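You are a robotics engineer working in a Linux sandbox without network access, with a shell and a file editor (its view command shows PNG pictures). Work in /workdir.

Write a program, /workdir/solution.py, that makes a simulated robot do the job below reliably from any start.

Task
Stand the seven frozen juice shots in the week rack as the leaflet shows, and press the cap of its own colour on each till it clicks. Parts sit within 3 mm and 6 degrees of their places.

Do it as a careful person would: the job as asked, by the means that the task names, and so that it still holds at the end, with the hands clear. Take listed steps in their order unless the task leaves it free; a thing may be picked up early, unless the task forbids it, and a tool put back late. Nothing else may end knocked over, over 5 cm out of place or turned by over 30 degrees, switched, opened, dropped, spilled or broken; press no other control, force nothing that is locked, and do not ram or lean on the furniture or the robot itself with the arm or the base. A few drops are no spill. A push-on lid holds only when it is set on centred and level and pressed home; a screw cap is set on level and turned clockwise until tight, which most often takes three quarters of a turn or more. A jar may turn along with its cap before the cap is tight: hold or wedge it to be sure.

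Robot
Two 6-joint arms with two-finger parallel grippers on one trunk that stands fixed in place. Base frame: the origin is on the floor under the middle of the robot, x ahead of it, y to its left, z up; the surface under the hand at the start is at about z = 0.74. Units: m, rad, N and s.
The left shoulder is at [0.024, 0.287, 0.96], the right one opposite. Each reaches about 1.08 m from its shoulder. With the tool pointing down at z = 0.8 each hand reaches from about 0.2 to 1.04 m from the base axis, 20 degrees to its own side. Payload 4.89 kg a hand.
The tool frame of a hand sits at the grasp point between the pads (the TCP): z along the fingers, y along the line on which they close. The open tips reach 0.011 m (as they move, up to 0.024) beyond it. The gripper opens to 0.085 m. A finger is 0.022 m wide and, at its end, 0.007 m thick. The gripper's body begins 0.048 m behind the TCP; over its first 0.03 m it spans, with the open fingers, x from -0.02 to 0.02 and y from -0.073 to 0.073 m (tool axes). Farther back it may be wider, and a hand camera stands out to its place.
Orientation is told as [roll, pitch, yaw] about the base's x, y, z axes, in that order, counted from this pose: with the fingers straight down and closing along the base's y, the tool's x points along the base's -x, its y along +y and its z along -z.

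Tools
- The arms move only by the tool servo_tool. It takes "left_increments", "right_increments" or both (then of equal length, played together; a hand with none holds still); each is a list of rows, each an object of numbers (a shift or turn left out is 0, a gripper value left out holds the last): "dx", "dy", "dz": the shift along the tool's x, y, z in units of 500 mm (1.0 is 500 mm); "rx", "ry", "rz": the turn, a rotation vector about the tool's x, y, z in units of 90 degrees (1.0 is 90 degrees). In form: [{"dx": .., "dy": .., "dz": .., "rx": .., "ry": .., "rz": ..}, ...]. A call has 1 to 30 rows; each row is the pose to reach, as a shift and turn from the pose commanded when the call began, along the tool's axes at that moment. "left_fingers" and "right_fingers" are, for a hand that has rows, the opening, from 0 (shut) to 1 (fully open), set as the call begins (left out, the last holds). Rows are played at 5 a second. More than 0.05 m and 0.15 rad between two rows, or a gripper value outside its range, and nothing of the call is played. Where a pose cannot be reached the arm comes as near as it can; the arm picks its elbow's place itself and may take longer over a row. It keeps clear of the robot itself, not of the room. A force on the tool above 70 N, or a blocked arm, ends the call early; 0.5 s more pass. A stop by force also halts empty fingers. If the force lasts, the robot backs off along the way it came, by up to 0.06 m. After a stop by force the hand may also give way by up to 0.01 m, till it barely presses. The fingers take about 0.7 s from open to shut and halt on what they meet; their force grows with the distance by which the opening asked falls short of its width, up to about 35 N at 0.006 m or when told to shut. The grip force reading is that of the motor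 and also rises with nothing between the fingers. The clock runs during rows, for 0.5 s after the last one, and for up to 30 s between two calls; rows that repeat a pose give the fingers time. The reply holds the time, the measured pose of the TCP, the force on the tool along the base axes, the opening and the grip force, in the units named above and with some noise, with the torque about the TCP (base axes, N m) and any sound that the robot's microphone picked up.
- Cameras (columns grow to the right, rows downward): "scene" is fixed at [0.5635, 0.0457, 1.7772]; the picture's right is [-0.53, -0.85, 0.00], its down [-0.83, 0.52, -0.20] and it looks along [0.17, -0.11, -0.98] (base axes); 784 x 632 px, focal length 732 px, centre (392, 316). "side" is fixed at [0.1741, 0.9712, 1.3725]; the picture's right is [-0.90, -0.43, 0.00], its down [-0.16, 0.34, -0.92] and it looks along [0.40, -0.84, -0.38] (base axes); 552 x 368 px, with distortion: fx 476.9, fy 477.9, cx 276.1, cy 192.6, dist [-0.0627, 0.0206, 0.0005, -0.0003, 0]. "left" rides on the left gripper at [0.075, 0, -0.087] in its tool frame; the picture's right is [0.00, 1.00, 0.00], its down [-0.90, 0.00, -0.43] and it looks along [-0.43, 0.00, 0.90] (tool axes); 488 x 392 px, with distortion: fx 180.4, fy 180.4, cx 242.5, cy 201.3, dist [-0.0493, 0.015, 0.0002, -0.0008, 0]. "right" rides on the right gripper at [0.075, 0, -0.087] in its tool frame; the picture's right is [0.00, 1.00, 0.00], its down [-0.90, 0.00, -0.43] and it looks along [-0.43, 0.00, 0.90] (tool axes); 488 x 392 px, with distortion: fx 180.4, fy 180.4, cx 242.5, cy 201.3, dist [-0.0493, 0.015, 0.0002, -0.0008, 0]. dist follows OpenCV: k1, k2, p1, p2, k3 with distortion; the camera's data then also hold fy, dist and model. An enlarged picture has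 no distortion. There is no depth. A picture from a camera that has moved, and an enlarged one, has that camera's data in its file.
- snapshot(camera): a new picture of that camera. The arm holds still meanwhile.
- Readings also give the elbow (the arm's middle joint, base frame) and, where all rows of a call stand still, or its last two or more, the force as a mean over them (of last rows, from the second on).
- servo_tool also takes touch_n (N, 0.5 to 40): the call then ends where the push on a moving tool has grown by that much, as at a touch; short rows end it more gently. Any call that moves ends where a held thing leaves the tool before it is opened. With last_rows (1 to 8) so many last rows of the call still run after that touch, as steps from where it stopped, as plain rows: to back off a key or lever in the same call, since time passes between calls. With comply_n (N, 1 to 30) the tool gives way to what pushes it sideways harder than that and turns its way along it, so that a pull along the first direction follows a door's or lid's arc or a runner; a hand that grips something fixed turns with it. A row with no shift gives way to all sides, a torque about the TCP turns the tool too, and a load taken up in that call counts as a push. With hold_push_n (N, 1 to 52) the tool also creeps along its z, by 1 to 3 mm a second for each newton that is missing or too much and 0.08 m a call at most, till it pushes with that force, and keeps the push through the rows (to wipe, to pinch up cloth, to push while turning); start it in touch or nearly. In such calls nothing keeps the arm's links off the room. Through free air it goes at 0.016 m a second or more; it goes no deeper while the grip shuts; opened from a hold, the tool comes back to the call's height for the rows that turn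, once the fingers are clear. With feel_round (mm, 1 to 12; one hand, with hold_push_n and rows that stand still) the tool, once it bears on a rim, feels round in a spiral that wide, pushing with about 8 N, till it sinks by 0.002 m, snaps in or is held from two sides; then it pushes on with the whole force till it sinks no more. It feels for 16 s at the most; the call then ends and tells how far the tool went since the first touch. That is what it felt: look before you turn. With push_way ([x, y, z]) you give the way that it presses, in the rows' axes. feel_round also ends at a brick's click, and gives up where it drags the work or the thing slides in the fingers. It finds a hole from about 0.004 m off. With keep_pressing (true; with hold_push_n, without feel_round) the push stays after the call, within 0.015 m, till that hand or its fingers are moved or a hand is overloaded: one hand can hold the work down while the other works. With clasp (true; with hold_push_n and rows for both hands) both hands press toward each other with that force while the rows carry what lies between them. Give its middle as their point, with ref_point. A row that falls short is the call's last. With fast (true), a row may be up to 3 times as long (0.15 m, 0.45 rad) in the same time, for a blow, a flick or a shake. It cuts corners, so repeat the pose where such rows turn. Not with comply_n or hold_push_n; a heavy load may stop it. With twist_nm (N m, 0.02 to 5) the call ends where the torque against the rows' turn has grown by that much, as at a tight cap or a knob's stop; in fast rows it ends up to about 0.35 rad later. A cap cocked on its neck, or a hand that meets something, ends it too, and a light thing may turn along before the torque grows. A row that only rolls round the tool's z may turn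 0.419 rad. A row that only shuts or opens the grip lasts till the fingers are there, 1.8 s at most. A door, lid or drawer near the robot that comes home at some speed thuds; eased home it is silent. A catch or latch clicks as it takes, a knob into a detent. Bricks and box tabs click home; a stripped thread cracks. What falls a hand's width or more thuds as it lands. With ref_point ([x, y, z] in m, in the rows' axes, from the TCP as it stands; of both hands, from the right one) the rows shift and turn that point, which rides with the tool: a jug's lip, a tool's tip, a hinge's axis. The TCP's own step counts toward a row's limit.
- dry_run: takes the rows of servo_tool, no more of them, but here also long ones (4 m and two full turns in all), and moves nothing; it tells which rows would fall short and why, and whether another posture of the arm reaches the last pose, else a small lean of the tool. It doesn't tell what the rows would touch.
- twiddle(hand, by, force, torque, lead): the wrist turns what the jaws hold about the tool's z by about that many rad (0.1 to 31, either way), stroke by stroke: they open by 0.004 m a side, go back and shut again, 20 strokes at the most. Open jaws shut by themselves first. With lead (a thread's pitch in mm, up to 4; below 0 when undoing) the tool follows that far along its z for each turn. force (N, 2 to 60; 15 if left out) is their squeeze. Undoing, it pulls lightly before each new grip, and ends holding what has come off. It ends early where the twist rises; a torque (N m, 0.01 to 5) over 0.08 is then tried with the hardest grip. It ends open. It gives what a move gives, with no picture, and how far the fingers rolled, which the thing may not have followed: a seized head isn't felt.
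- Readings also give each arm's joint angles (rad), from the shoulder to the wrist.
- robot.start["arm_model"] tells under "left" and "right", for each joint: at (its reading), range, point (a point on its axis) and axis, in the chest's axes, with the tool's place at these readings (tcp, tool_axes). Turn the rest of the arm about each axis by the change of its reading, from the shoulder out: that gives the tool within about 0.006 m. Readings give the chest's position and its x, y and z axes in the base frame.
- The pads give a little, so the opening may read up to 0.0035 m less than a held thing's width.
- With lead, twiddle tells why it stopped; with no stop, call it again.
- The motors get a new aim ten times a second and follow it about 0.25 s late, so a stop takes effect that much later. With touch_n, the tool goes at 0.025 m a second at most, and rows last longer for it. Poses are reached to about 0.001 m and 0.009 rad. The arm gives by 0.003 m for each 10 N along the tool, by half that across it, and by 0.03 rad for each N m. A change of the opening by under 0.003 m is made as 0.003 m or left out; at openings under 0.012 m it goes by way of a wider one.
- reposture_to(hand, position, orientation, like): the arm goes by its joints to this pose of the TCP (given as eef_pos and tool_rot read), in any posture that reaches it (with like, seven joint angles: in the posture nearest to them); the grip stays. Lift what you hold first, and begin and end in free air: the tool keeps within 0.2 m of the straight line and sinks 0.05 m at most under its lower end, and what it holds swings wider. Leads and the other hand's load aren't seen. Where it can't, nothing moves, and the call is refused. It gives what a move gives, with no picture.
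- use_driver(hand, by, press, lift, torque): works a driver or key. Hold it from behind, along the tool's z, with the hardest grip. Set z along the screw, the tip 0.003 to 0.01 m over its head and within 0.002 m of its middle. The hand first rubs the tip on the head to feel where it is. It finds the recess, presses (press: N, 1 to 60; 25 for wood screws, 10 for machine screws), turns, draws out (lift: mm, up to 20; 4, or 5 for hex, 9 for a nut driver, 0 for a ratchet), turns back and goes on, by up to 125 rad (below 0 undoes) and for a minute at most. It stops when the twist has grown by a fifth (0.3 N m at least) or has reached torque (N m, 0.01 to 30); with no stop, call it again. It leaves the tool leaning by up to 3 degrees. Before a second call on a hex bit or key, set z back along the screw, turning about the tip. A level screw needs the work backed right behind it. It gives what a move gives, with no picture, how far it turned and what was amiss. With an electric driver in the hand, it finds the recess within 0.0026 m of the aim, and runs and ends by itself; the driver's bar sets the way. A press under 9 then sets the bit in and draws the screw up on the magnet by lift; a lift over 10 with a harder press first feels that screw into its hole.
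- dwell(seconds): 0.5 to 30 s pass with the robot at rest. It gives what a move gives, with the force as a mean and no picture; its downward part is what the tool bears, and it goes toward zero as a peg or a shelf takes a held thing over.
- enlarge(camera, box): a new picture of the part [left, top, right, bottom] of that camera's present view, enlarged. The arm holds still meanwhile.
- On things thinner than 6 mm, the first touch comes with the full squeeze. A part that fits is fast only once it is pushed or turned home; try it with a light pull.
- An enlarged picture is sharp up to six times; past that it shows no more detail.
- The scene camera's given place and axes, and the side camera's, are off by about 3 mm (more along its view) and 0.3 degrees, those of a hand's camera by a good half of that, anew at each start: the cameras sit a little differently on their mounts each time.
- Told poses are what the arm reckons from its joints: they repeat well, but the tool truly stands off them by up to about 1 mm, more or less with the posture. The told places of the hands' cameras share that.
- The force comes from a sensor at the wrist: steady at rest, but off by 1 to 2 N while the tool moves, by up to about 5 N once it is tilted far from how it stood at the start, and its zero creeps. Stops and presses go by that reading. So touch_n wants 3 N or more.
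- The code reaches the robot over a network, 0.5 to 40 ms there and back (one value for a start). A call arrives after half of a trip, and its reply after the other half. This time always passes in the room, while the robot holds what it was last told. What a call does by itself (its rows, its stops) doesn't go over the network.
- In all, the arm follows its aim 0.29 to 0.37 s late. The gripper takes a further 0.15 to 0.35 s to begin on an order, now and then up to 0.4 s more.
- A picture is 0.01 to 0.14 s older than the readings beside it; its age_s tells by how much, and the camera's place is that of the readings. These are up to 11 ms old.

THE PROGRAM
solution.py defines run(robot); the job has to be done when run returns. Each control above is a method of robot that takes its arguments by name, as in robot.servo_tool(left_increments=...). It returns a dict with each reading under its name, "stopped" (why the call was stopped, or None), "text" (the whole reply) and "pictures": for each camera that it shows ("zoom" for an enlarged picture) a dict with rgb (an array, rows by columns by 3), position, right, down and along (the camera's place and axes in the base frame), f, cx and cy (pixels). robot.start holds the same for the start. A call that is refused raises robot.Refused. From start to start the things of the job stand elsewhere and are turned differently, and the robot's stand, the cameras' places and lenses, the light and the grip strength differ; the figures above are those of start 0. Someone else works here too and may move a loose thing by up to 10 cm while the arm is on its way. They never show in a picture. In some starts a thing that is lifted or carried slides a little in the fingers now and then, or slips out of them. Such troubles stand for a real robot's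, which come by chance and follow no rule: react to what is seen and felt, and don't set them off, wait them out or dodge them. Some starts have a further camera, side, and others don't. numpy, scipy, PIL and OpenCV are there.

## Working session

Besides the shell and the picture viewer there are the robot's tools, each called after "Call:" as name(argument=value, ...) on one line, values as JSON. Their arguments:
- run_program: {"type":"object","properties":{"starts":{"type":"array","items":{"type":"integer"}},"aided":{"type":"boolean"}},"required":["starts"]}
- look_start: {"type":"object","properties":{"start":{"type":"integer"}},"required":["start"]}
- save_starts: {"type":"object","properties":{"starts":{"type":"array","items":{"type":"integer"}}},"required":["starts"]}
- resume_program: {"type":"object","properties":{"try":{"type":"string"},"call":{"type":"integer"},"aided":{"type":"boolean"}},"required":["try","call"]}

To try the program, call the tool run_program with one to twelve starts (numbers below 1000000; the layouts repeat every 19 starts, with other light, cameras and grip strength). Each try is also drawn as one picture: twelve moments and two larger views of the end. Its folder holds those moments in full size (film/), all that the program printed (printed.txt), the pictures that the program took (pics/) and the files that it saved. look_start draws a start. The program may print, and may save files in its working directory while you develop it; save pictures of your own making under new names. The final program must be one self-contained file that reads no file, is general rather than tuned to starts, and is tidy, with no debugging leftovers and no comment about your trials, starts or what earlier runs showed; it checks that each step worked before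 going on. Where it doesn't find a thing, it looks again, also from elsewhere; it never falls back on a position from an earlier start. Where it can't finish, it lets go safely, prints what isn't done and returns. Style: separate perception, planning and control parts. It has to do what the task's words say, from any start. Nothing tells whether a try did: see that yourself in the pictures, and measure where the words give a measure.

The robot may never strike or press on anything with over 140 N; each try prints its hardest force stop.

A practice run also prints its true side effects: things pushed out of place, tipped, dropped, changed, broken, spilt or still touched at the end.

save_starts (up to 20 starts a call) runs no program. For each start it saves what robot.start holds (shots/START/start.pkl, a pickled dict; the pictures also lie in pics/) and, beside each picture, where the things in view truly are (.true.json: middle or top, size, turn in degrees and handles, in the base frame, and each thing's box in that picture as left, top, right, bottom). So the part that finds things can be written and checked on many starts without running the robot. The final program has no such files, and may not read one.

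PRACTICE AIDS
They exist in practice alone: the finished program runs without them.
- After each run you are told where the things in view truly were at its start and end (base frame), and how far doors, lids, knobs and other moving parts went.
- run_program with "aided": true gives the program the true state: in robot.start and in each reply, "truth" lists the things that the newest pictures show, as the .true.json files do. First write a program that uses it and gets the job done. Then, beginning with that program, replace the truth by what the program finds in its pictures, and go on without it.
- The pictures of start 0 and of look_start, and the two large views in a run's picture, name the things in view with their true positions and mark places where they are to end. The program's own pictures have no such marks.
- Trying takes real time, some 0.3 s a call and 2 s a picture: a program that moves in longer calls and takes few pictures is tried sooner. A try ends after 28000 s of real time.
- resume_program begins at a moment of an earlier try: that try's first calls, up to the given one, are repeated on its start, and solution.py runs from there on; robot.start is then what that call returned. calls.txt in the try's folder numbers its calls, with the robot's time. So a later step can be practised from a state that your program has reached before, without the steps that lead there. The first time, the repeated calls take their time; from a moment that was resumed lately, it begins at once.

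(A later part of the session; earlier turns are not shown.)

```bash
cd /workdir && cat dev/p5_job.py
```

```text
# ======================================================================================
# The job
# ======================================================================================

ROUNDS, TRIES = 3, 4        # a part that resists waits for the others of its step
RIM_HEIGHT = {BOTTLE: RACK_TOP - HOLE_FLOOR, CAP: HEIGHT[BOTTLE] - CAP_SEAT}    # above the seat


class Setback(Exception):
    """A step did not work out."""


class NotFound(Setback):
    """A part was searched for in vain."""


class Stuck(Exception):
    """It is not safe to go on."""


def name(key):
    return f"{key[1]} {key[0]}"


class Job:
    def __init__(self, robot):
        self.robot = robot
        self.hands = {side: Hand(robot, side) for side in ("left", "right")}
        self.reaches = {side: hand.reach for side, hand in self.hands.items()}
        self.cameras = {side: HandCamera(robot, hand) for side, hand in self.hands.items()}
        self.scene_correction = np.zeros(3)
        self.bench = None
        self.refits = Counter()     # how often each part was in its seat, but not quite right
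        self.busy = None        # the hand that is away from its rest; only one is at a time

    # ---- The steps of the leaflet ----------------------------------------------------

    def do(self):
        self.prepare()
        for _ in range(2):
            for row, kind in itertools.product(ROWS, (BOTTLE, CAP)):
                self.do_step([(kind, self.bench.colours[hole]) for hole in row])
            if self.review():
                break

    def do_step(self, keys):
        for key in keys * ROUNDS:
            for _ in range(TRIES):
                if not self.bench.is_due(key):
                    break
                try:
                    self.bench.survey(self.overview())
                    self.advance(key)
                except (Setback, self.robot.Refused) as setback:
                    print(f"{name(key)}: {setback}")
                    if self.busy:
                        self.busy.reach.mishaps.append(self.busy.pose)
                    if isinstance(setback, NotFound):
                        break
                finally:
                    self.rest()

    def advance(self, key):
        """Find a part, and bring it to its seat or a step nearer to it."""
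        bench = self.bench
        part, seat, room = self.locate(key), bench.seat(key).base, Room(bench, key)
        on_bottle = part.kind == CAP and part.upright and distance(part.base, seat) < 0.008
        if on_bottle and self.refits[key] != 2:     # after two presses it is set on anew
            return self.press_with_finger_tips(part)
        if not part.upright:
            hop = plan_righting(room, self.reaches, part)
        elif part.label and part.label.doubt > LABEL_UNSEEN:
            hop = first_plan(plans_aside(room, self.reaches, part, part.base,
                                         np.pi - part.label.way))
        else:
            turn = part.label and bench.front - part.label.way
            hop = plan_seating(room, self.reaches, part, seat, turn)
        if hop is None:
            return self.make_room(part)
        self.refits[key] += on_bottle
        self.carry_out(hop, part, to_seat=np.allclose(hop.goal.base, seat))

    def make_room(self, part):
        """Set aside a loose part that is in the way of taking this one, or else drag this one."""
        bench = self.bench
        for other in sorted(bench.loose.values(), key=lambda p: distance(p.middle, part.middle)):
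            if other.key != part.key and distance(other.middle, part.middle) < 0.08:
                other = self.locate(other.key)
                for hop in plans_aside(Room(bench, other.key), self.reaches, other, other.base):
                    return self.carry_out(hop, other, to_seat=False)
        if part.kind == BOTTLE and not part.lying:
            raise Setback("there is no room to take it")
        stroke = roomiest_stroke(Room(bench, part.key), part)
        hand, _ = self.touch_top(part, Room(bench, part.key), stroke)
        hand.shift(stroke * (1.5 if part.lying else 1.0), pace=0.1)
        hand.set_fingers(0.0)
        bench.note(part.moved_to(part.foot + stroke))

    def review(self):
        """Check that the capped bottles all still stand in the rack. Tells whether they do."""
        bench, view = self.bench, self.overview()
        bench.survey(view)
        doubtful = [key for key in bench.placed if not bench.shows_seated(view, key)]
        for key in doubtful:
            try:
                seat = bench.seat(key)
                if not bench.confirm(self.look_at(seat.middle, 0.05, key), seat, 0.006):
                    bench.placed -= {key, (CAP, key[1])}
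            except Setback as setback:
                print(f"{name(key)}: {setback}")
        self.rest()
        return all(key in bench.placed for key in doubtful)

    def report(self):
        keys = itertools.product((BOTTLE, CAP), TONES)
        undone = [name(key) for key in keys if not (self.bench and key in self.bench.placed)]
        print(f"Not in place: {', '.join(undone)}." if undone
              else "All seven shots stand in the rack with their caps on.")

    # ---- Looking ---------------------------------------------------------------------

    def overview(self):
        picture = self.robot.snapshot(camera="scene")["pictures"]["scene"]
        arms = [hull for hand in self.hands.values() for hull in hand.reach.hulls(hand.pose)]
        return View(picture, self.scene_correction, arms)

    def wide_views(self):
        """Views of the whole working area: from above, then from each raised hand."""
        yield self.overview()
        yield self.overview()
        for side, hand in self.hands.items():
            raised = hand.reach.park.shifted(0.12 * UP)
            hand.move([raised, Pose(raised.tcp * (1.7, 0.2, 1), 0.0, 0.4)], FULL_OPENING)
            view = self.cameras[side].look(hand.tcp, 1.0)
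            hand.move([raised, hand.reach.park])
            yield view

    def prepare(self):
        """Rest the hands, read the leaflet, and find the rack as the hands' cameras see it."""
        for side, hand in self.hands.items():
            hand.move([hand.reach.park.at_height(hand.tcp[2]), hand.reach.park], FULL_OPENING)
            if not self.cameras[side].calibrate():
                self.cameras[side].calibrate()
        for view in self.wide_views():
            leaflet, leaflet_support = find_leaflet(view)
            colours, (rack, rack_support) = read_leaflet(view, leaflet), find_rack(view, leaflet)
            if colours and min(leaflet_support, rack_support) > LEAST_FRAME_SUPPORT:
                break
        else:
            raise Setback("the leaflet and the rack were not both found")
        self.bench = Bench(leaflet, rack, colours)
        self.bench.survey(view)
        try:
            view = self.look_at(rack.to_base((0, 0), RACK_TOP + 0.02), 0.12)
        except Setback as setback:
            return print(f"rack: {setback}")
        finally:
            self.rest()
        near, support = fit_rack(view, rack, view.cover(*map(part_hull, self.bench.parts)))
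        if support > LEAST_FRAME_SUPPORT:
            dx, dy, _ = self.scene_correction = np.array([near.x - rack.x, near.y - rack.y, 0.0])
            self.bench = Bench(Frame(leaflet.x + dx, leaflet.y + dy, leaflet.yaw), near, colours)

    def look_at(self, point, radius, key=None, worth=np.zeros_like, slanting=False):
        """Bring a hand's camera over a point and take a view of it."""
        plan = plan_look(Room(self.bench, key), self.reaches, point, worth, slanting,
                         self.busy and self.busy.side)
        if plan is None:
            raise Setback("no hand can get a look at it")
        side, pose = plan
        self.go(self.hands[side], pose, LOOK_OPENING)
        return self.cameras[side].look(point, radius)

    def locate(self, key):
        """Find a part with a hand's camera: its place, how it lies, and a bottle's label."""
        bench = self.bench
        for place, span in bench.places_to_search(key):
            with contextlib.suppress(Setback):
                view = self.look_at(place + HEIGHT[key[0]] / 2 * UP, 0.035 + span, key)
                part = bench.recognise(view, key, place, span)
                if part and (span > KNOWN_SPAN or part.lying):
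                    part = self.look_again(part, view.origin)
                if part:
                    bench.note(part := self.study_label(part))
                    return part
            bench.loose.pop(key, None)
        raise NotFound("it was not found")

    def look_again(self, part, first_eye):
        """Make sure of a part that is not as expected, from a side that shows more of it."""
        on_edge = part.lying and part.kind == CAP
        way = part.axis if on_edge else unit(np.cross(
            part.axis if part.lying else first_eye - part.middle, UP))
        view = self.look_at(part.middle, 0.06, part.key,
                            lambda sides: np.abs(heading(sides) @ way), on_edge)
        return self.bench.orient(view, self.confirm(view, part, 0.005))

    def study_label(self, part):
        """Look at an upright bottle from other sides till it is sure where its label faces."""
        for _ in range(3):
            if part.label and part.label.doubt > LABEL_SURE:
                view = self.look_at(part.middle, 0.045, part.key, part.label.worth)
                part = self.confirm(view, part, 0.006)
        return part

    def glance(self, hand, part, span):
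        """The part as the hand's camera shows it from where the hand is."""
        return self.confirm(self.cameras[hand.side].look(part.middle, 0.05), part, span)

    def confirm(self, view, part, span):
        seen = self.bench.confirm(view, part, span)
        if seen is None:
            raise Setback("it is not where it should be")
        return seen

    # ---- Moving ----------------------------------------------------------------------

    def go(self, hand, pose, opening=None, held=None):
        """Travel to a pose clear of everything, with the fingers so open or holding a part."""
        if self.busy is not hand:
            self.rest()
        self.busy, pose = hand, hand.reach.unwound(pose)
        balls = hand_balls(opening or hand.opening)
        if held:
            balls = np.vstack([balls, part_balls(held)])
        route = plan_route(Room(self.bench), hand.reach, hand.pose, pose, balls)
        if route is None:
            raise Setback("there is no clear way to it")
        if not hand.travel(route, opening, 0.7 if held else 1.0):
            raise Setback(f"the arm did not get there ({hand.stopped or 'it fell short'})")

    def rest(self):
        """Take the busy hand, empty, up from where it works and back to its rest."""
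        hand, self.busy = self.busy, None
        if hand is None:
            return
        if hand.holding:
            hand.set_fingers(hand.opening + 0.009)
        park, balls = hand.reach.park, hand_balls(hand.opening)
        for _ in range(3):
            if hand.tcp[2] < hover(hand.pose, hand.opening).tcp[2] - 0.003:
                hand.move([hover(hand.pose, hand.opening)], pace=0.6)
            route = plan_route(Room(self.bench), hand.reach, hand.pose, park, balls)
            inward = -0.12 * heading(hand.reach.bearing(hand.tcp)) + 0.03 * UP
            if hand.travel(route or [hand.pose.shifted(inward), park]):
                return
        raise Stuck(f"the {hand.side} arm cannot get back to its rest")

    # ---- Picking and placing ---------------------------------------------------------

    def carry_out(self, hop, part, to_seat):
        """Take a part and place it. One that cannot be placed goes back to where it was."""
        hand, bench = self.hands[hop.side], self.bench
        part = self.take(hand, part, hop.pick)
        taken_at, held = hand.pose, part.to_tool(hand.tcp, hand.axes)
        del bench.loose[part.key]
        try:
            self.carry(hand, held, hop.place.shifted(lift_of(hop.goal) * UP), lift_of(part))
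            if part.label:
                part.label.turn(hop.turn)
            if to_seat:
                self.seat(hand, held)
            else:
                self.set_down(hand, held, hop.place)
                bench.note(hop.goal)
        except Setback:
            hand.reach.mishaps.append(hand.pose)
            if hand.holding:
                hand.set_fingers(0.0)       # fingers that have lost their part take time to shut
            if hand.holding:
                self.put_back(hand, held, taken_at, lift_of(part))
            elif hand.shut:
                bench.last_seen[part.key] = held.to_base(hand.tcp, hand.axes).middle
                raise Setback("it slipped out of the fingers") from None
            raise

    def take(self, hand, part, pose):
        """Close the fingers on a part, looking on the way. Gives the part as last seen."""
        opening = PICK_OPENING[part.kind]
        self.go(hand, hover(pose, opening), opening)
        seen = self.glance(hand, part, 0.012)
        if distance(seen.middle, part.middle) > 0.005:
            raise Setback("it was moved")
        grasp = part.to_tool(pose.tcp, pose.axes).middle
        hand.centre(grasp, seen.middle)
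        if not hand.lower(-hand.miss(grasp, seen.middle)[2]):
            raise Setback("the fingers met something on their way down")
        seen = self.glance(hand, seen, 0.005)
        if np.linalg.norm(hand.miss(grasp, seen.middle)[:2]) > 0.0015:
            hand.centre(grasp, seen.middle)
        hand.set_fingers(0.0)
        closing = hand.axes[:, 1]
        if abs(hand.opening - part.width(closing)) > 0.003:
            hand.set_fingers(opening)
            raise Setback("the fingers did not close on it")
        return replace(seen, base=seen.base + closing * ((hand.tcp - seen.middle) @ closing))

    def carry(self, hand, held, pose, lift):
        if not hand.shift(lift * UP, pace=0.6):
            raise Setback("it could not be lifted")
        self.go(hand, pose, held=held)
        if not hand.holding:
            raise Setback("the hand is empty")

    def set_down(self, hand, held, pose):
        """Lower the held part to the table, with the hand at about that pose, and let go."""
        hand.lower(hand.tcp[2] - pose.tcp[2] + 0.005)
        if not hand.holding or hand.tcp[2] > pose.tcp[2] + 0.008:
            raise Setback("something is in the way of setting it down")
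        hand.set_fingers(PICK_OPENING[held.kind])

    def put_back(self, hand, held, taken_at, lift):
        """Set the held part down where it was taken, or else on a free spot."""
        part, raised = held.to_base(taken_at.tcp, taken_at.axes), taken_at.tcp[2] + lift
        for spot in (part.foot, *free_spots(Room(self.bench), part.foot)):
            pose = taken_at.shifted(spot - part.foot)
            try:
                self.carry(hand, held, pose.at_height(raised), max(raised - hand.tcp[2], 0.0))
                self.set_down(hand, held, pose)
                return self.bench.note(replace(part.moved_to(spot), label=None))
            except Setback as setback:
                print(f"{name(held.key)}: {setback}")
                if not hand.holding:
                    return
        hand.lower(hand.tcp[2] - TABLE)

    def seat(self, hand, held):
        """From above its seat: put the held part in, press a cap home, let go and check."""
        above, clicks = hand.pose, hand.clicks
        for _ in range(3):
            held, target = self.line_up(hand, held)
            if self.insert(hand, held, target):
                break
            if not (hand.holding and hand.move([hand.pose.at_height(above.tcp[2])], pace=0.5)):
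                raise Setback("it was lost at its seat")
        else:
            raise Setback("it does not go in")
        for depth in (0.011, 0.004, 0.004) if held.kind == CAP else ():
            if hand.clicks > clicks or not hand.shift(-depth * UP, pace=0.06):
                break
        hand.relax()
        hand.set_fingers(RELEASE_OPENING[held.kind])
        hand.move([hover(hand.pose, hand.opening)], pace=0.6)
        self.bench.note(part := replace(held, base=target, axis=UP))
        if held.kind == CAP and hand.clicks == clicks:
            raise Setback("it did not click")
        self.accept(self.study_label(self.glance(hand, part, 0.005)))

    def line_up(self, hand, held):
        """Look at the held part and its seat. Gives both, with a label turned to the front."""
        bench = self.bench
        between = (held.to_base(hand.tcp, hand.axes).middle + bench.seat(held.key).middle) / 2
        view = self.cameras[hand.side].look(between, 0.085)
        part, support = fit_held(view, held.to_base(view.tcp, view.tool))
        if support < LEAST_SUPPORT[held.kind]:
            raise Setback("it does not sit right in the fingers")
        target = bench.find_seat(view, part)
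        if target is None:
            raise Setback("its seat is not where it was")
        if part.label:
            part.label.observe(view, part, view.cover())
            turn = 0.0
            if part.label.rules_out(bench.front):
                turn = np.clip(wrap(bench.front - part.label.way), -0.1, 0.1)
                hand.move([replace(hand.pose, yaw=hand.pose.yaw + turn)])
            part.label.turn(turn)
        return part.to_tool(view.tcp, view.tool), target

    def insert(self, hand, held, target):
        """Lower the held part till it rests at the target. Tells whether it does."""
        def height():
            return -hand.miss(held.base, target)[2]

        over = hand.pose.shifted(hand.miss(held.base, target) * (1, 1, 0))
        hand.move([over, over.shifted((RIM_HEIGHT[held.kind] + 0.01 - height()) * UP)], pace=0.5)
        hand.centre(held.base, target)
        for touch in (5.0, 8.0):
            if hand.holding and height() > 0.0045:
                hand.lower(height() + 0.005, touch)
        if hand.holding and abs(height() - RIM_HEIGHT[held.kind]) < 0.005:
            hand.push_down(8.0, feel_round=4)
        return hand.holding and height() <= 0.0045

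    def touch_top(self, part, room, stroke=np.zeros(3)):
        """Set shut finger tips lightly on a part. Gives the hand, and its height as planned."""
        plan = plan_press(room, self.reaches, part, stroke)
        if plan is None:
            raise Setback("there is no room for the finger tips")
        hand, pose = self.hands[plan[0]], plan[1]
        self.go(hand, hover(pose, 0.0), 0.0)
        if hand.lower(hand.tcp[2] - pose.tcp[2] + 0.005, touch=5.0):
            raise Setback("the finger tips did not meet it")
        if hand.tcp[2] > pose.tcp[2] + 0.008:
            raise Setback("the finger tips met something else")
        return hand, pose.tcp[2]

    def press_with_finger_tips(self, cap):
        """Press home a cap that rests on its bottle."""
        self.refits[cap.key] += 1
        hand, seated = self.touch_top(cap, Room(self.bench, cap.key, (BOTTLE, cap.colour)))
        clicks = hand.clicks
        hand.push_down(30.0)
        hand.shift(0.015 * UP)
        if hand.clicks == clicks and not hand.lower(0.015) and hand.tcp[2] > seated + 0.0008:
            raise Setback("it does not go home")
        hand.move([hover(hand.pose, 0.0)], pace=0.6)
        hand.set_fingers(LOOK_OPENING)
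        self.accept(self.glance(hand, cap, 0.005))

    def accept(self, part):
        """Count a part that was seen in its seat as placed, unless its label is askew."""
        if part.label and part.label.rules_out(self.bench.front):
            self.refits[part.key] += 1
            if self.refits[part.key] < TRIES:
                raise Setback("its label does not face the front")
        del self.bench.loose[part.key]
        self.bench.placed.add(part.key)


def run(robot):
    job = Job(robot)
    try:
        job.do()
    except (Setback, Stuck, robot.Refused) as reason:
        print(f"Stopped: {reason}")
    job.report()
```

```bash
cd /workdir && cat dev/p1_const.py dev/p4_ctrl.py; ls runs/022_start213 runs/022_start213/pics | head -150; cat dev/hook.py
```

```text
"""Stand seven juice shots in the week rack as the leaflet shows and press their caps on.

After the shapes of the things, the program has four parts: perception (pictures to places),
planning (places to hand poses), control (hand poses to robot calls) and the job, which ties
them together. Lengths are in metres, angles in radians and places in the robot's base frame.
"""
import contextlib
import itertools
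import math
from collections import Counter
from dataclasses import dataclass, field, replace
from functools import cached_property

import cv2
import numpy as np
from scipy import ndimage, optimize
from scipy.spatial.transform import Rotation

# ======================================================================================
# Shapes
# ======================================================================================

TABLE = 0.74
UP = np.array([0.0, 0.0, 1.0])

BOTTLE, CAP = "bottle", "cap"
RADIUS = {BOTTLE: 0.0175, CAP: 0.015}
HEIGHT = {BOTTLE: 0.082, CAP: 0.016}
SHOULDER, NECK_RADIUS = 0.065, 0.0127   # a bottle is this slim above that height
CAP_SEAT = 0.069                        # a closed cap's rim above its bottle's base

RACK_HALF = np.array([0.125, 0.064])
RACK_TOP = TABLE + 0.030
HOLE_FLOOR = TABLE + 0.008
HOLE_RADIUS = 0.0185
HOLES = np.array([(-0.09, 0.035), (-0.03, 0.035), (0.03, 0.035), (0.09, 0.035),    # MON to THU
                  (-0.06, -0.024), (0.0, -0.024), (0.06, -0.024)])                 # FRI to SUN
ROWS = ((0, 1, 2, 3), (4, 5, 6))        # the leaflet's order: a row's bottles, then its caps

LEAFLET_WIDTH, LEAFLET_LENGTH, LEAFLET_SLOPE = 0.418, 0.322, math.radians(66.5)
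LEAFLET_DEPTH = 0.20                    # with the stand behind it
CLUTTER_TOP = TABLE + 0.11              # nothing else in the working area is taller

FULL_OPENING = 0.085
CAMERA = np.array([0.075, 0.0, -0.087])     # a hand's camera, in the tool frame
CAMERA_AXES = np.array([(0.0, 1.0, 0.0), (-0.9, 0.0, -0.43), (-0.43, 0.0, 0.9)])


def wrap(angle):
    return (angle + np.pi) % (2 * np.pi) - np.pi


def heading(angle):
    """Level unit vector(s) at that angle from the base's x."""
    angle = np.asarray(angle, float)
    return np.stack([np.cos(angle), np.sin(angle), np.zeros_like(angle)], -1)


def bearing(way):
    return np.arctan2(way[..., 1], way[..., 0])


def unit(v):
    return v / np.maximum(np.linalg.norm(v, axis=-1, keepdims=True), 1e-12)


def distance(a, b):
    return np.linalg.norm(a - b, axis=-1)


@dataclass
class Frame:
    """A place and turn on the table: the rack's middle or the leaflet's lower edge."""
    x: float
    y: float
    yaw: float

    def to_base(self, local, z):
        local = np.asarray(local, float)
        return (np.array([self.x, self.y, 0.0]) + local[..., :1] * heading(self.yaw)
                + local[..., 1:2] * heading(self.yaw + np.pi / 2) + np.multiply.outer(z, UP))

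    def to_local(self, points):
        d = np.asarray(points)[..., :2] - (self.x, self.y)
        c, s = math.cos(self.yaw), math.sin(self.yaw)
        return np.stack([c * d[..., 0] + s * d[..., 1], c * d[..., 1] - s * d[..., 0]], -1)


@dataclass
class Part:
    """A bottle or cap: the middle of its underside, and the way from there to its top."""
    kind: str
    colour: str
    base: np.ndarray
    axis: np.ndarray = field(default_factory=UP.copy)
    label: "Label" = None

    @property
    def key(self):
        return self.kind, self.colour

    @property
    def middle(self):
        return self.base + self.axis * HEIGHT[self.kind] / 2

    @property
    def upright(self):
        return self.axis[2] > 0.7

    @property
    def lying(self):
        return abs(self.axis[2]) <= 0.7

    @property
    def sunk(self):
        """Whether it is a bottle that stands in a hole of the rack."""
        return self.kind == BOTTLE and self.upright and abs(self.base[2] - HOLE_FLOOR) < 0.002

    @property
    def foot(self):
        """The point under its middle on the surface that it rests on."""
        return self.middle - UP * (RADIUS[self.kind] if self.lying else HEIGHT[self.kind] / 2)

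    @property
    def top(self):
        return 2 * self.middle - self.foot

    def width(self, way):
        """Its width along a direction that is square to its axis, or along it."""
        return HEIGHT[self.kind] if abs(way @ self.axis) > 0.7 else 2 * RADIUS[self.kind]

    def moved_to(self, foot):
        return replace(self, base=self.base + foot - self.foot)

    def flipped(self):
        return replace(self, base=self.base + HEIGHT[self.kind] * self.axis, axis=-self.axis)

    def to_tool(self, tcp, axes):
        return replace(self, base=(self.base - tcp) @ axes, axis=self.axis @ axes)

    def to_base(self, tcp, axes):
        return replace(self, base=tcp + axes @ self.base, axis=axes @ self.axis)

    def ring(self, radius, height, count=16):
        """Points on a circle round the part's axis."""
        across = unit(np.cross(self.axis, (0.0, 1.0, 0.0) if abs(self.axis[1]) < 0.9 else UP))
        turn = np.arange(count)[:, None] * 2 * np.pi / count
        return (self.base + height * self.axis
                + radius * (np.cos(turn) * across + np.sin(turn) * np.cross(self.axis, across)))


def finger_tip(opening):
    """How far the finger tips reach beyond the TCP: they move on an arc."""
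    return math.sqrt(0.057 ** 2 - (opening / 2 - 0.005) ** 2) - 0.0325


def finger_balls(opening):
    """The fingers as balls (x, y, z, radius) in the tool frame."""
    half, tip = opening / 2, finger_tip(opening)
    balls = [(x, half + 0.0035, tip - 0.0035, 0.0037) for x in (-0.0075, 0, 0.0075)]
    for x, back in itertools.product((-0.0045, 0.0045), (0.0125, 0.021, 0.030, 0.038)):
        balls.append((x, half + 0.0072, tip - back, 0.0072))
    for x in (-0.007, 0.007):
        for share in np.linspace(0, 1, 5):
            y = half + 0.0265 + share * (0.0195 - 0.55 * half)
            balls.append((x, y, tip - 0.049 - 0.042 * share, 0.008))
        balls.append((x, half + 0.016, tip - 0.049, 0.008))
        balls.append((1.5 * x, half + 0.003, tip - 0.066, 0.010))
    return np.vstack([balls, np.multiply(balls, (1, -1, 1, 1))])


def hand_balls(opening):
    """The whole hand, with its camera, as balls in the tool frame."""
    body = [(0, 0, z, 0.041) for z in (-0.09, -0.13, -0.17, -0.21)]
    body += [(0.081, 0, -0.111, 0.023), (0.05, 0, -0.13, 0.012), (-0.042, 0, -0.11, 0.026)]
    return np.vstack([body, finger_balls(opening)])


def part_balls(part):
    """A bottle or cap as balls."""
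    radius, height = RADIUS[part.kind], HEIGHT[part.kind]
    levels = np.linspace(0.005, height - 0.005, 5 if part.kind == BOTTLE else 2)
    points = np.vstack([part.ring(radius - 0.004, z, 10) for z in levels])
    return np.column_stack([points, np.full(len(points), 0.005)])


# ======================================================================================
# Control
# ======================================================================================

HAND_DOWN = np.diag([-1.0, 1.0, -1.0])      # tool axes from which the orientation is counted
ROW_SHIFT, ROW_TURN, MAX_ROWS = 0.045, 0.135, 26


class Hand:
    """One arm with its gripper: moves it through poses and keeps its last readings."""

    def __init__(self, robot, side):
        self.robot, self.side = robot, side
        self.reach = Reach(robot.start["arm_model"][side], np.array(robot.start["chest position"]))
        self.shut = False       # whether the fingers were last told to shut
        self.clicks = 0         # how many snaps and clicks its moves have made
        self._read(robot.start)
        self._trust_readings()

    def _read(self, reply):
        side = self.side
        self.tcp = np.array(reply[f"{side}_eef_pos"])
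        self.axes = Rotation.from_euler("xyz", reply[f"{side}_tool_rot"]).as_matrix() @ HAND_DOWN
        self.opening = reply[f"{side}_grip_width"]
        self.stopped = reply["stopped"] or ("short by" in reply["text"] and "out of reach")
        self.clicks += sum("heard" in line and ("snap" in line or "click" in line)
                           for line in reply["text"].splitlines())

    def _trust_readings(self):
        """Take the measured pose as the commanded one."""
        left, along = self.axes[:, 1], self.axes[:, 2]
        yaw = math.atan2(-left[0], left[1])
        tilt = math.atan2(along @ heading(yaw), -along[2])
        self.pose = self.reach.unwound(Pose(self.tcp.copy(), yaw, tilt))
        self._aim_axes = self.axes.copy()

    def _play(self, poses, opening=None, **options):
        """One servo call through the poses. Tells whether it ran to its end."""
        shifts = [(pose.tcp - self.pose.tcp) @ self._aim_axes for pose in poses]
        turns = Rotation.from_matrix([self._aim_axes.T @ pose.axes for pose in poses]).as_rotvec()
        rows = np.hstack([np.divide(shifts, 0.5), turns / (np.pi / 2)])
        lead_in = np.linspace(0, rows[0], int(np.linalg.norm(turns[0]) / ROW_TURN) + 2)[1:-1]
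        options[f"{self.side}_increments"] = [dict(zip(("dx", "dy", "dz", "rx", "ry", "rz"), row))
                                              for row in np.vstack([lead_in, rows]).tolist()]
        if opening is not None:
            options[f"{self.side}_fingers"] = float(opening / FULL_OPENING)
            self.shut = opening == 0
        self._read(self.robot.servo_tool(**options))
        self.pose, self._aim_axes = poses[-1], poses[-1].axes
        if self.stopped and "on the row's line" in self.stopped:
            self.pose = self.pose.at_height(self.tcp[2])
        elif self.stopped or "hold_push_n" in options:
            self._trust_readings()
        return not self.stopped

    @property
    def holding(self):
        return self.shut and self.opening > 0.008

    def move(self, route, opening=None, pace=1.0):
        """Go through the way points, starting and stopping softly. Tells whether it got through."""
        poses, start = [], self.pose
        for end in route:
            turn = abs(end.yaw - start.yaw) + abs(end.tilt - start.tilt)
            length = max(distance(end.tcp, start.tcp) / ROW_SHIFT, turn / ROW_TURN) / pace
            if length > 1e-3:
                steps = np.ones(math.ceil(length) + (length > 1))
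                steps[[0, -1]] = 0.5
                poses += [blend(start, end, share) for share in np.cumsum(steps) / steps.sum()]
            start = end
        poses.append(start)
        size = math.ceil(len(poses) / math.ceil(len(poses) / MAX_ROWS))
        return all(self._play(poses[i:i + size], opening) for i in range(0, len(poses), size))

    def travel(self, route, opening=None, pace=1.0):
        """Move through free air and make up for any drift of the aim. Tells whether it arrived."""
        end = route[-1]
        if self.move(route, opening, pace) and (distance(self.tcp, end.tcp) > 0.0018
                                                or distance(self.axes, end.axes).max() > 0.014):
            self._trust_readings()
            self.move([end])
        return not self.stopped and distance(self.tcp, end.tcp) < 0.006

    def shift(self, by, pace=0.5):
        return self.move([self.pose.shifted(by)], pace=pace)

    def miss(self, point, target):
        """The way from a point of the tool frame to the target, by the readings."""
        return target - self.tcp - self.axes @ point

    def centre(self, point, target):
        """Bring a point of the tool frame right over or under the target."""
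        for _ in range(3):
            miss = self.miss(point, target) * (1, 1, 0)
            if np.linalg.norm(miss) < 0.0005 or not self.shift(miss):
                break

    def lower(self, by, touch=4.0):
        """Go straight down gently. Tells whether it got there without touching anything."""
        end, rows = self.pose.shifted(-by * UP), np.clip(math.ceil(by / 0.004), 1, MAX_ROWS)
        return self._play([blend(self.pose, end, (row + 1) / rows) for row in range(rows)],
                          touch_n=touch)

    def set_fingers(self, opening):
        self._play([self.pose] * 4, opening)

    def push_down(self, force, **options):
        """Creep down till the push has that force."""
        way = (-UP @ self._aim_axes).tolist()
        self._play([self.pose] * 10, hold_push_n=force, push_way=way, **options)

    def relax(self):
        """Stop pressing: aim at where the hand is."""
        self.move([self.pose.at_height(self.tcp[2])], pace=0.2)
runs/022_start213:
calls.txt
film
film.png
pics
printed.txt
solution.py

runs/022_start213/pics:
000_left.json
000_left.png
000_right.json
000_right.png
000_scene.json
000_scene.png
000_side.json
000_side.png
002_zoom.json
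002_zoom.png
005_zoom.json
005_zoom.png
006_scene.json
006_scene.png
009_zoom.json
009_zoom.png
011_scene.json
011_scene.png
014_zoom.json
014_zoom.png
018_zoom.json
018_zoom.png
020_zoom.json
020_zoom.png
026_zoom.json
026_zoom.png
033_zoom.json
033_zoom.png
042_zoom.json
042_zoom.png
045_scene.json
045_scene.png
048_zoom.json
048_zoom.png
052_zoom.json
052_zoom.png
054_zoom.json
054_zoom.png
058_zoom.json
058_zoom.png
064_zoom.json
064_zoom.png
075_zoom.json
075_zoom.png
077_scene.json
077_scene.png
080_zoom.json
080_zoom.png
082_zoom.json
082_zoom.png
086_zoom.json
086_zoom.png
090_zoom.json
090_zoom.png
094_zoom.json
094_zoom.png
102_zoom.json
102_zoom.png
105_scene.json
105_scene.png
108_zoom.json
108_zoom.png
110_zoom.json
110_zoom.png
114_zoom.json
114_zoom.png
117_zoom.json
117_zoom.png
128_scene.json
128_scene.png
130_zoom.json
130_zoom.png
133_zoom.json
133_zoom.png
136_zoom.json
136_zoom.png
140_scene.json
140_scene.png
142_zoom.json
142_zoom.png
144_zoom.json
144_zoom.png
147_zoom.json
147_zoom.png
151_zoom.json
151_zoom.png
158_zoom.json
158_zoom.png
160_scene.json
160_scene.png
162_zoom.json
162_zoom.png
164_zoom.json
164_zoom.png
170_zoom.json
170_zoom.png
174_zoom.json
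174_zoom.png
185_zoom.json
185_zoom.png
187_scene.json
187_scene.png
189_zoom.json
189_zoom.png
192_zoom.json
192_zoom.png
198_zoom.json
198_zoom.png
202_zoom.json
202_zoom.png
210_zoom.json
210_zoom.png
212_scene.json
212_scene.png
215_zoom.json
215_zoom.png
217_zoom.json
217_zoom.png
220_zoom.json
220_zoom.png
225_zoom.json
225_zoom.png
232_zoom.json
232_zoom.png
235_scene.json
235_scene.png
237_zoom.json
237_zoom.png
239_zoom.json
239_zoom.png
244_zoom.json
244_zoom.png
249_zoom.json
249_zoom.png
256_zoom.json
256_zoom.png
259_scene.json
259_scene.png
262_zoom.json
262_zoom.png
264_zoom.json


# ---- DEV HOOK (not part of the final program) ----
import pickle as _pk, time as _tm, traceback as _tb
_N={'yellow':'ginger','green':'kale','purple':'beet','orange':'carrot','white':'coconut','red':'berry','pink':'melon'}
_tn=lambda k:f'{_N[k[1]]} shot bottle' if k[0]==BOTTLE else f'{k[1]} bottle cap'
_S=dict(n=0,T={},log=[],f=None,cur=None)
_D=math.degrees
def _w(*a): _S['f'].write(f"[{_S['n']}] "+' '.join(map(str,a))+'\n');_S['f'].flush()
def _mm(v): return '('+' '.join(f'{1000*x:.1f}' for x in v)+')'
class _Spy:
    def __init__(s,r): s._r=r;s.start=r.start;s.Refused=r.Refused;_S['T'].update({t['name']:t for t in r.start.get('truth',[])})
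    def __getattr__(s,m):
        def call(**k):
            r=getattr(s._r,m)(**k);_S['n']+=1
            for t in r.get('truth',[]):
                o=_S['T'].get(t['name'])
                if o and (np.linalg.norm(np.subtract(t['centre'],o['centre']))>0.003 or abs(t['tilt']-o['tilt'])>8) and t['name']!=_S['cur']: _w('   ~~MOVED',t['name'],o['centre'],'->',t['centre'],'tilt',t['tilt'],'yaw',o['yaw'],t['yaw'])
                _S['T'][t['name']]=t
            if m!='servo_tool': _S['last']=dict(n=_S['n'],truth=dict(_S['T']));_S['log'].append(_S['last'])
            else:
                x=[l for l in r['text'].splitlines() if 'heard' in l or 'since the first' in l or 'short' in l]
                side='left' if 'left_increments' in k else 'right'
                if x or (r['stopped'] and 'changed by as much' not in r['stopped']): _w('   !',(r['stopped'] or '')[:90],x,'F',r[side+'_wrist_force'],r[side+'_eef_pos'])
            return r
        return call
def _err(p):
    t=p and p.colour and _S['T'].get(_tn(p.key))
    if not t: return _mm(p.middle) if p else ''
    o='err'+_mm(p.middle-t['centre'])+(f" TILT{t['tilt']}" if t['tilt']>3 else '')
    if p.label: o+=f" lab {_D(wrap(p.label.way-math.radians(t['yaw']-90))):.0f}"
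    return o
def _wrap(owner,n,after=None,before=None):
    g=globals();f=getattr(owner,n) if owner else g[n]
    def h(*a,**k):
        if before: before(*a,**k)
        r=f(*a,**k)
        if after: after(r,*a,**k)
        return r
    setattr(owner,n,h) if owner else g.__setitem__(n,h)
_sup=[]
for _n in('fit_standing','fit_lying','fit_held','fit_hole','fit_rack'): _wrap(None,_n,lambda r,*a,_n=_n,**k:_sup.append(f'{_n[4:]} {best_of(r)[1] if isinstance(r,list) else r[1]:.2f}'))
def _fl(): x=' '.join(_sup[-4:]);_sup.clear();return x
def _lab(p): return f' doubt {_D(p.label.doubt):.0f}' if p and p.label else ''
def _tag(tag,view,**k): _S['last'].update(tag=tag,origin=view.origin,**{a:getattr(view,a) for a in('tcp','tool') if hasattr(view,a)},blockers=[np.float32(b) for b in view.blockers] if tag=='survey' else None,**k)
_pp=lambda p:p and (p.kind,p.colour,p.base.copy(),p.axis.copy())
_wrap(HandCamera,'look',lambda r,s,*a:_S['last'].update(opening=s.hand.opening,side=s.hand.side))
_wrap(Bench,'recognise',lambda r,s,v,k,p,sp:(_tag('recognise',v,key=k,place=p,span=sp,res=_pp(r)),_w('  recognise',name(k),sp,_fl(),'NONE' if r is None else ('' if r.upright else f'AXIS {np.round(r.axis,2)} ')+_err(r)+_lab(r))),lambda *a:_sup.clear())
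_wrap(Bench,'confirm',lambda r,s,v,p,sp:(_tag('confirm',v,part=_pp(p),span=sp,res=_pp(r)),_w('  confirm',sp,_fl(),'NONE' if r is None else 'd'+_mm(r.base-p.base)+' '+_err(r)+_lab(r))),lambda *a:_sup.clear())
def _seat(r,s,v,h):
    _tag('held',v,part=_pp(h),res=r);T=_S['T'];o=''
    if r is not None and 'week rack' in T and _tn(h.key) in T:
        t=T['week rack'];g=Frame(*t['centre'][:2],math.radians(t['yaw'])).to_base(HOLES[s.colours.index(h.colour)],0.) if h.kind==BOTTLE else np.array(T[_tn((BOTTLE,h.colour))]['centre'])
        o='seat err'+_mm((r-g)[:2])+' REL'+_mm(((r-g)-(h.middle-T[_tn(h.key)]['centre']))[:2])
    _w('  held',_fl(),_err(h),'NO SEAT' if r is None else o)
_wrap(Bench,'find_seat',_seat)
def _sv(r,s,v):
    _tag('survey',v,placed=set(s.placed),loose={k:_pp(p) for k,p in s.loose.items()},rack=(s.rack.x,s.rack.y,s.rack.yaw));_sup.clear();T=_S['T'];o=[]
    for k in s.keys:
        if k in s.placed: continue
        if k not in s.loose: o.append('MISSING '+name(k))
        elif _tn(k) in T and np.linalg.norm(s.loose[k].middle-T[_tn(k)]['centre'])>0.007: o.append('OFF '+name(k)+_err(s.loose[k]))
    if 'week rack' in T and np.hypot(s.rack.x-T['week rack']['centre'][0],s.rack.y-T['week rack']['centre'][1])>0.004: o.append(f"RACK OFF {s.rack} {T['week rack']}")
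    if o: _w('  survey',*o)
_wrap(Bench,'survey',_sv)
def _hop(s,h,p,to_seat):
    _w(f' hop {h.side} tilt {_D(h.pick.tilt):.0f}>{_D(h.place.tilt):.0f} yaw {_D(h.pick.yaw):.0f}>{_D(wrap(h.place.yaw)):.0f} cost {h.cost:.1f} seat {to_seat}')
_wrap(Job,'carry_out',lambda *a,**k:_S.update(cur=None),_hop)
_wrap(Job,'take',lambda r,s,h,p,*a:_S.update(cur=_tn(p.key)))
_wrap(Job,'advance',None,lambda s,k:(_S.update(cur=None),_w(name(k),f"t={_tm.time()-_S['t0']:.0f}")))
_wrap(Job,'insert',lambda r,s,h,held,t:_w('  insert',r,'miss',_mm(h.miss(held.base,t))))
_wrap(Hand,'lower',lambda r,s,by,touch=4.0:(touch>5 or r==(touch==5)) and _w('   lower',f'{by:.4f}',touch,'free' if r else 'touch',s.tcp))
_wrap(HandCamera,'calibrate',lambda r,s:_w('calib',r,_mm(s.correction)))
_wrap(Job,'prepare',lambda r,s:_w('scene',_mm(s.scene_correction),s.bench.colours))
_wrap(None,'orient_cap',lambda r,v,c,h:_sup.append('bore %.2f'%v.support(np.stack([polygon((c.flipped() if (v.origin-c.middle)@c.axis<0 else c).ring(CAP_BORE+o,HEIGHT[CAP],24),1.0) for o in(-0.0005,0,0.0005)]),0.0003/v.pixel_size(c.middle),h).max()))
_print=print
def print(*a): _w('>>>',*a);_print(f"[{_S['n']}]",*a)
_run=run
def run(robot):
    _S['f']=open('trace.txt','w');_S['t0']=_tm.time()
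    try: _run(_Spy(robot))
    except Exception: print(_tb.format_exc()[-1500:])
    finally:
        _pk.dump(_S['log'],open('log.pkl','wb'));T=_S['T']
        if 'week rack' in T:
            t=T['week rack'];R=Frame(*t['centre'][:2],math.radians(t['yaw']));o=[]
            for i,c in enumerate(_N):
                b,p=T.get(_tn((BOTTLE,c))),T.get(_tn((CAP,c)))
                if b and p: o.append(f"{1000*np.linalg.norm(R.to_local(np.array(b['centre']))-HOLES[i]):.1f}/{_D(wrap(math.radians(b['yaw'])-R.yaw)):.0f}/{1000*(p['centre'][2]-b['centre'][2]):.0f}")
            print('final',*o)
```

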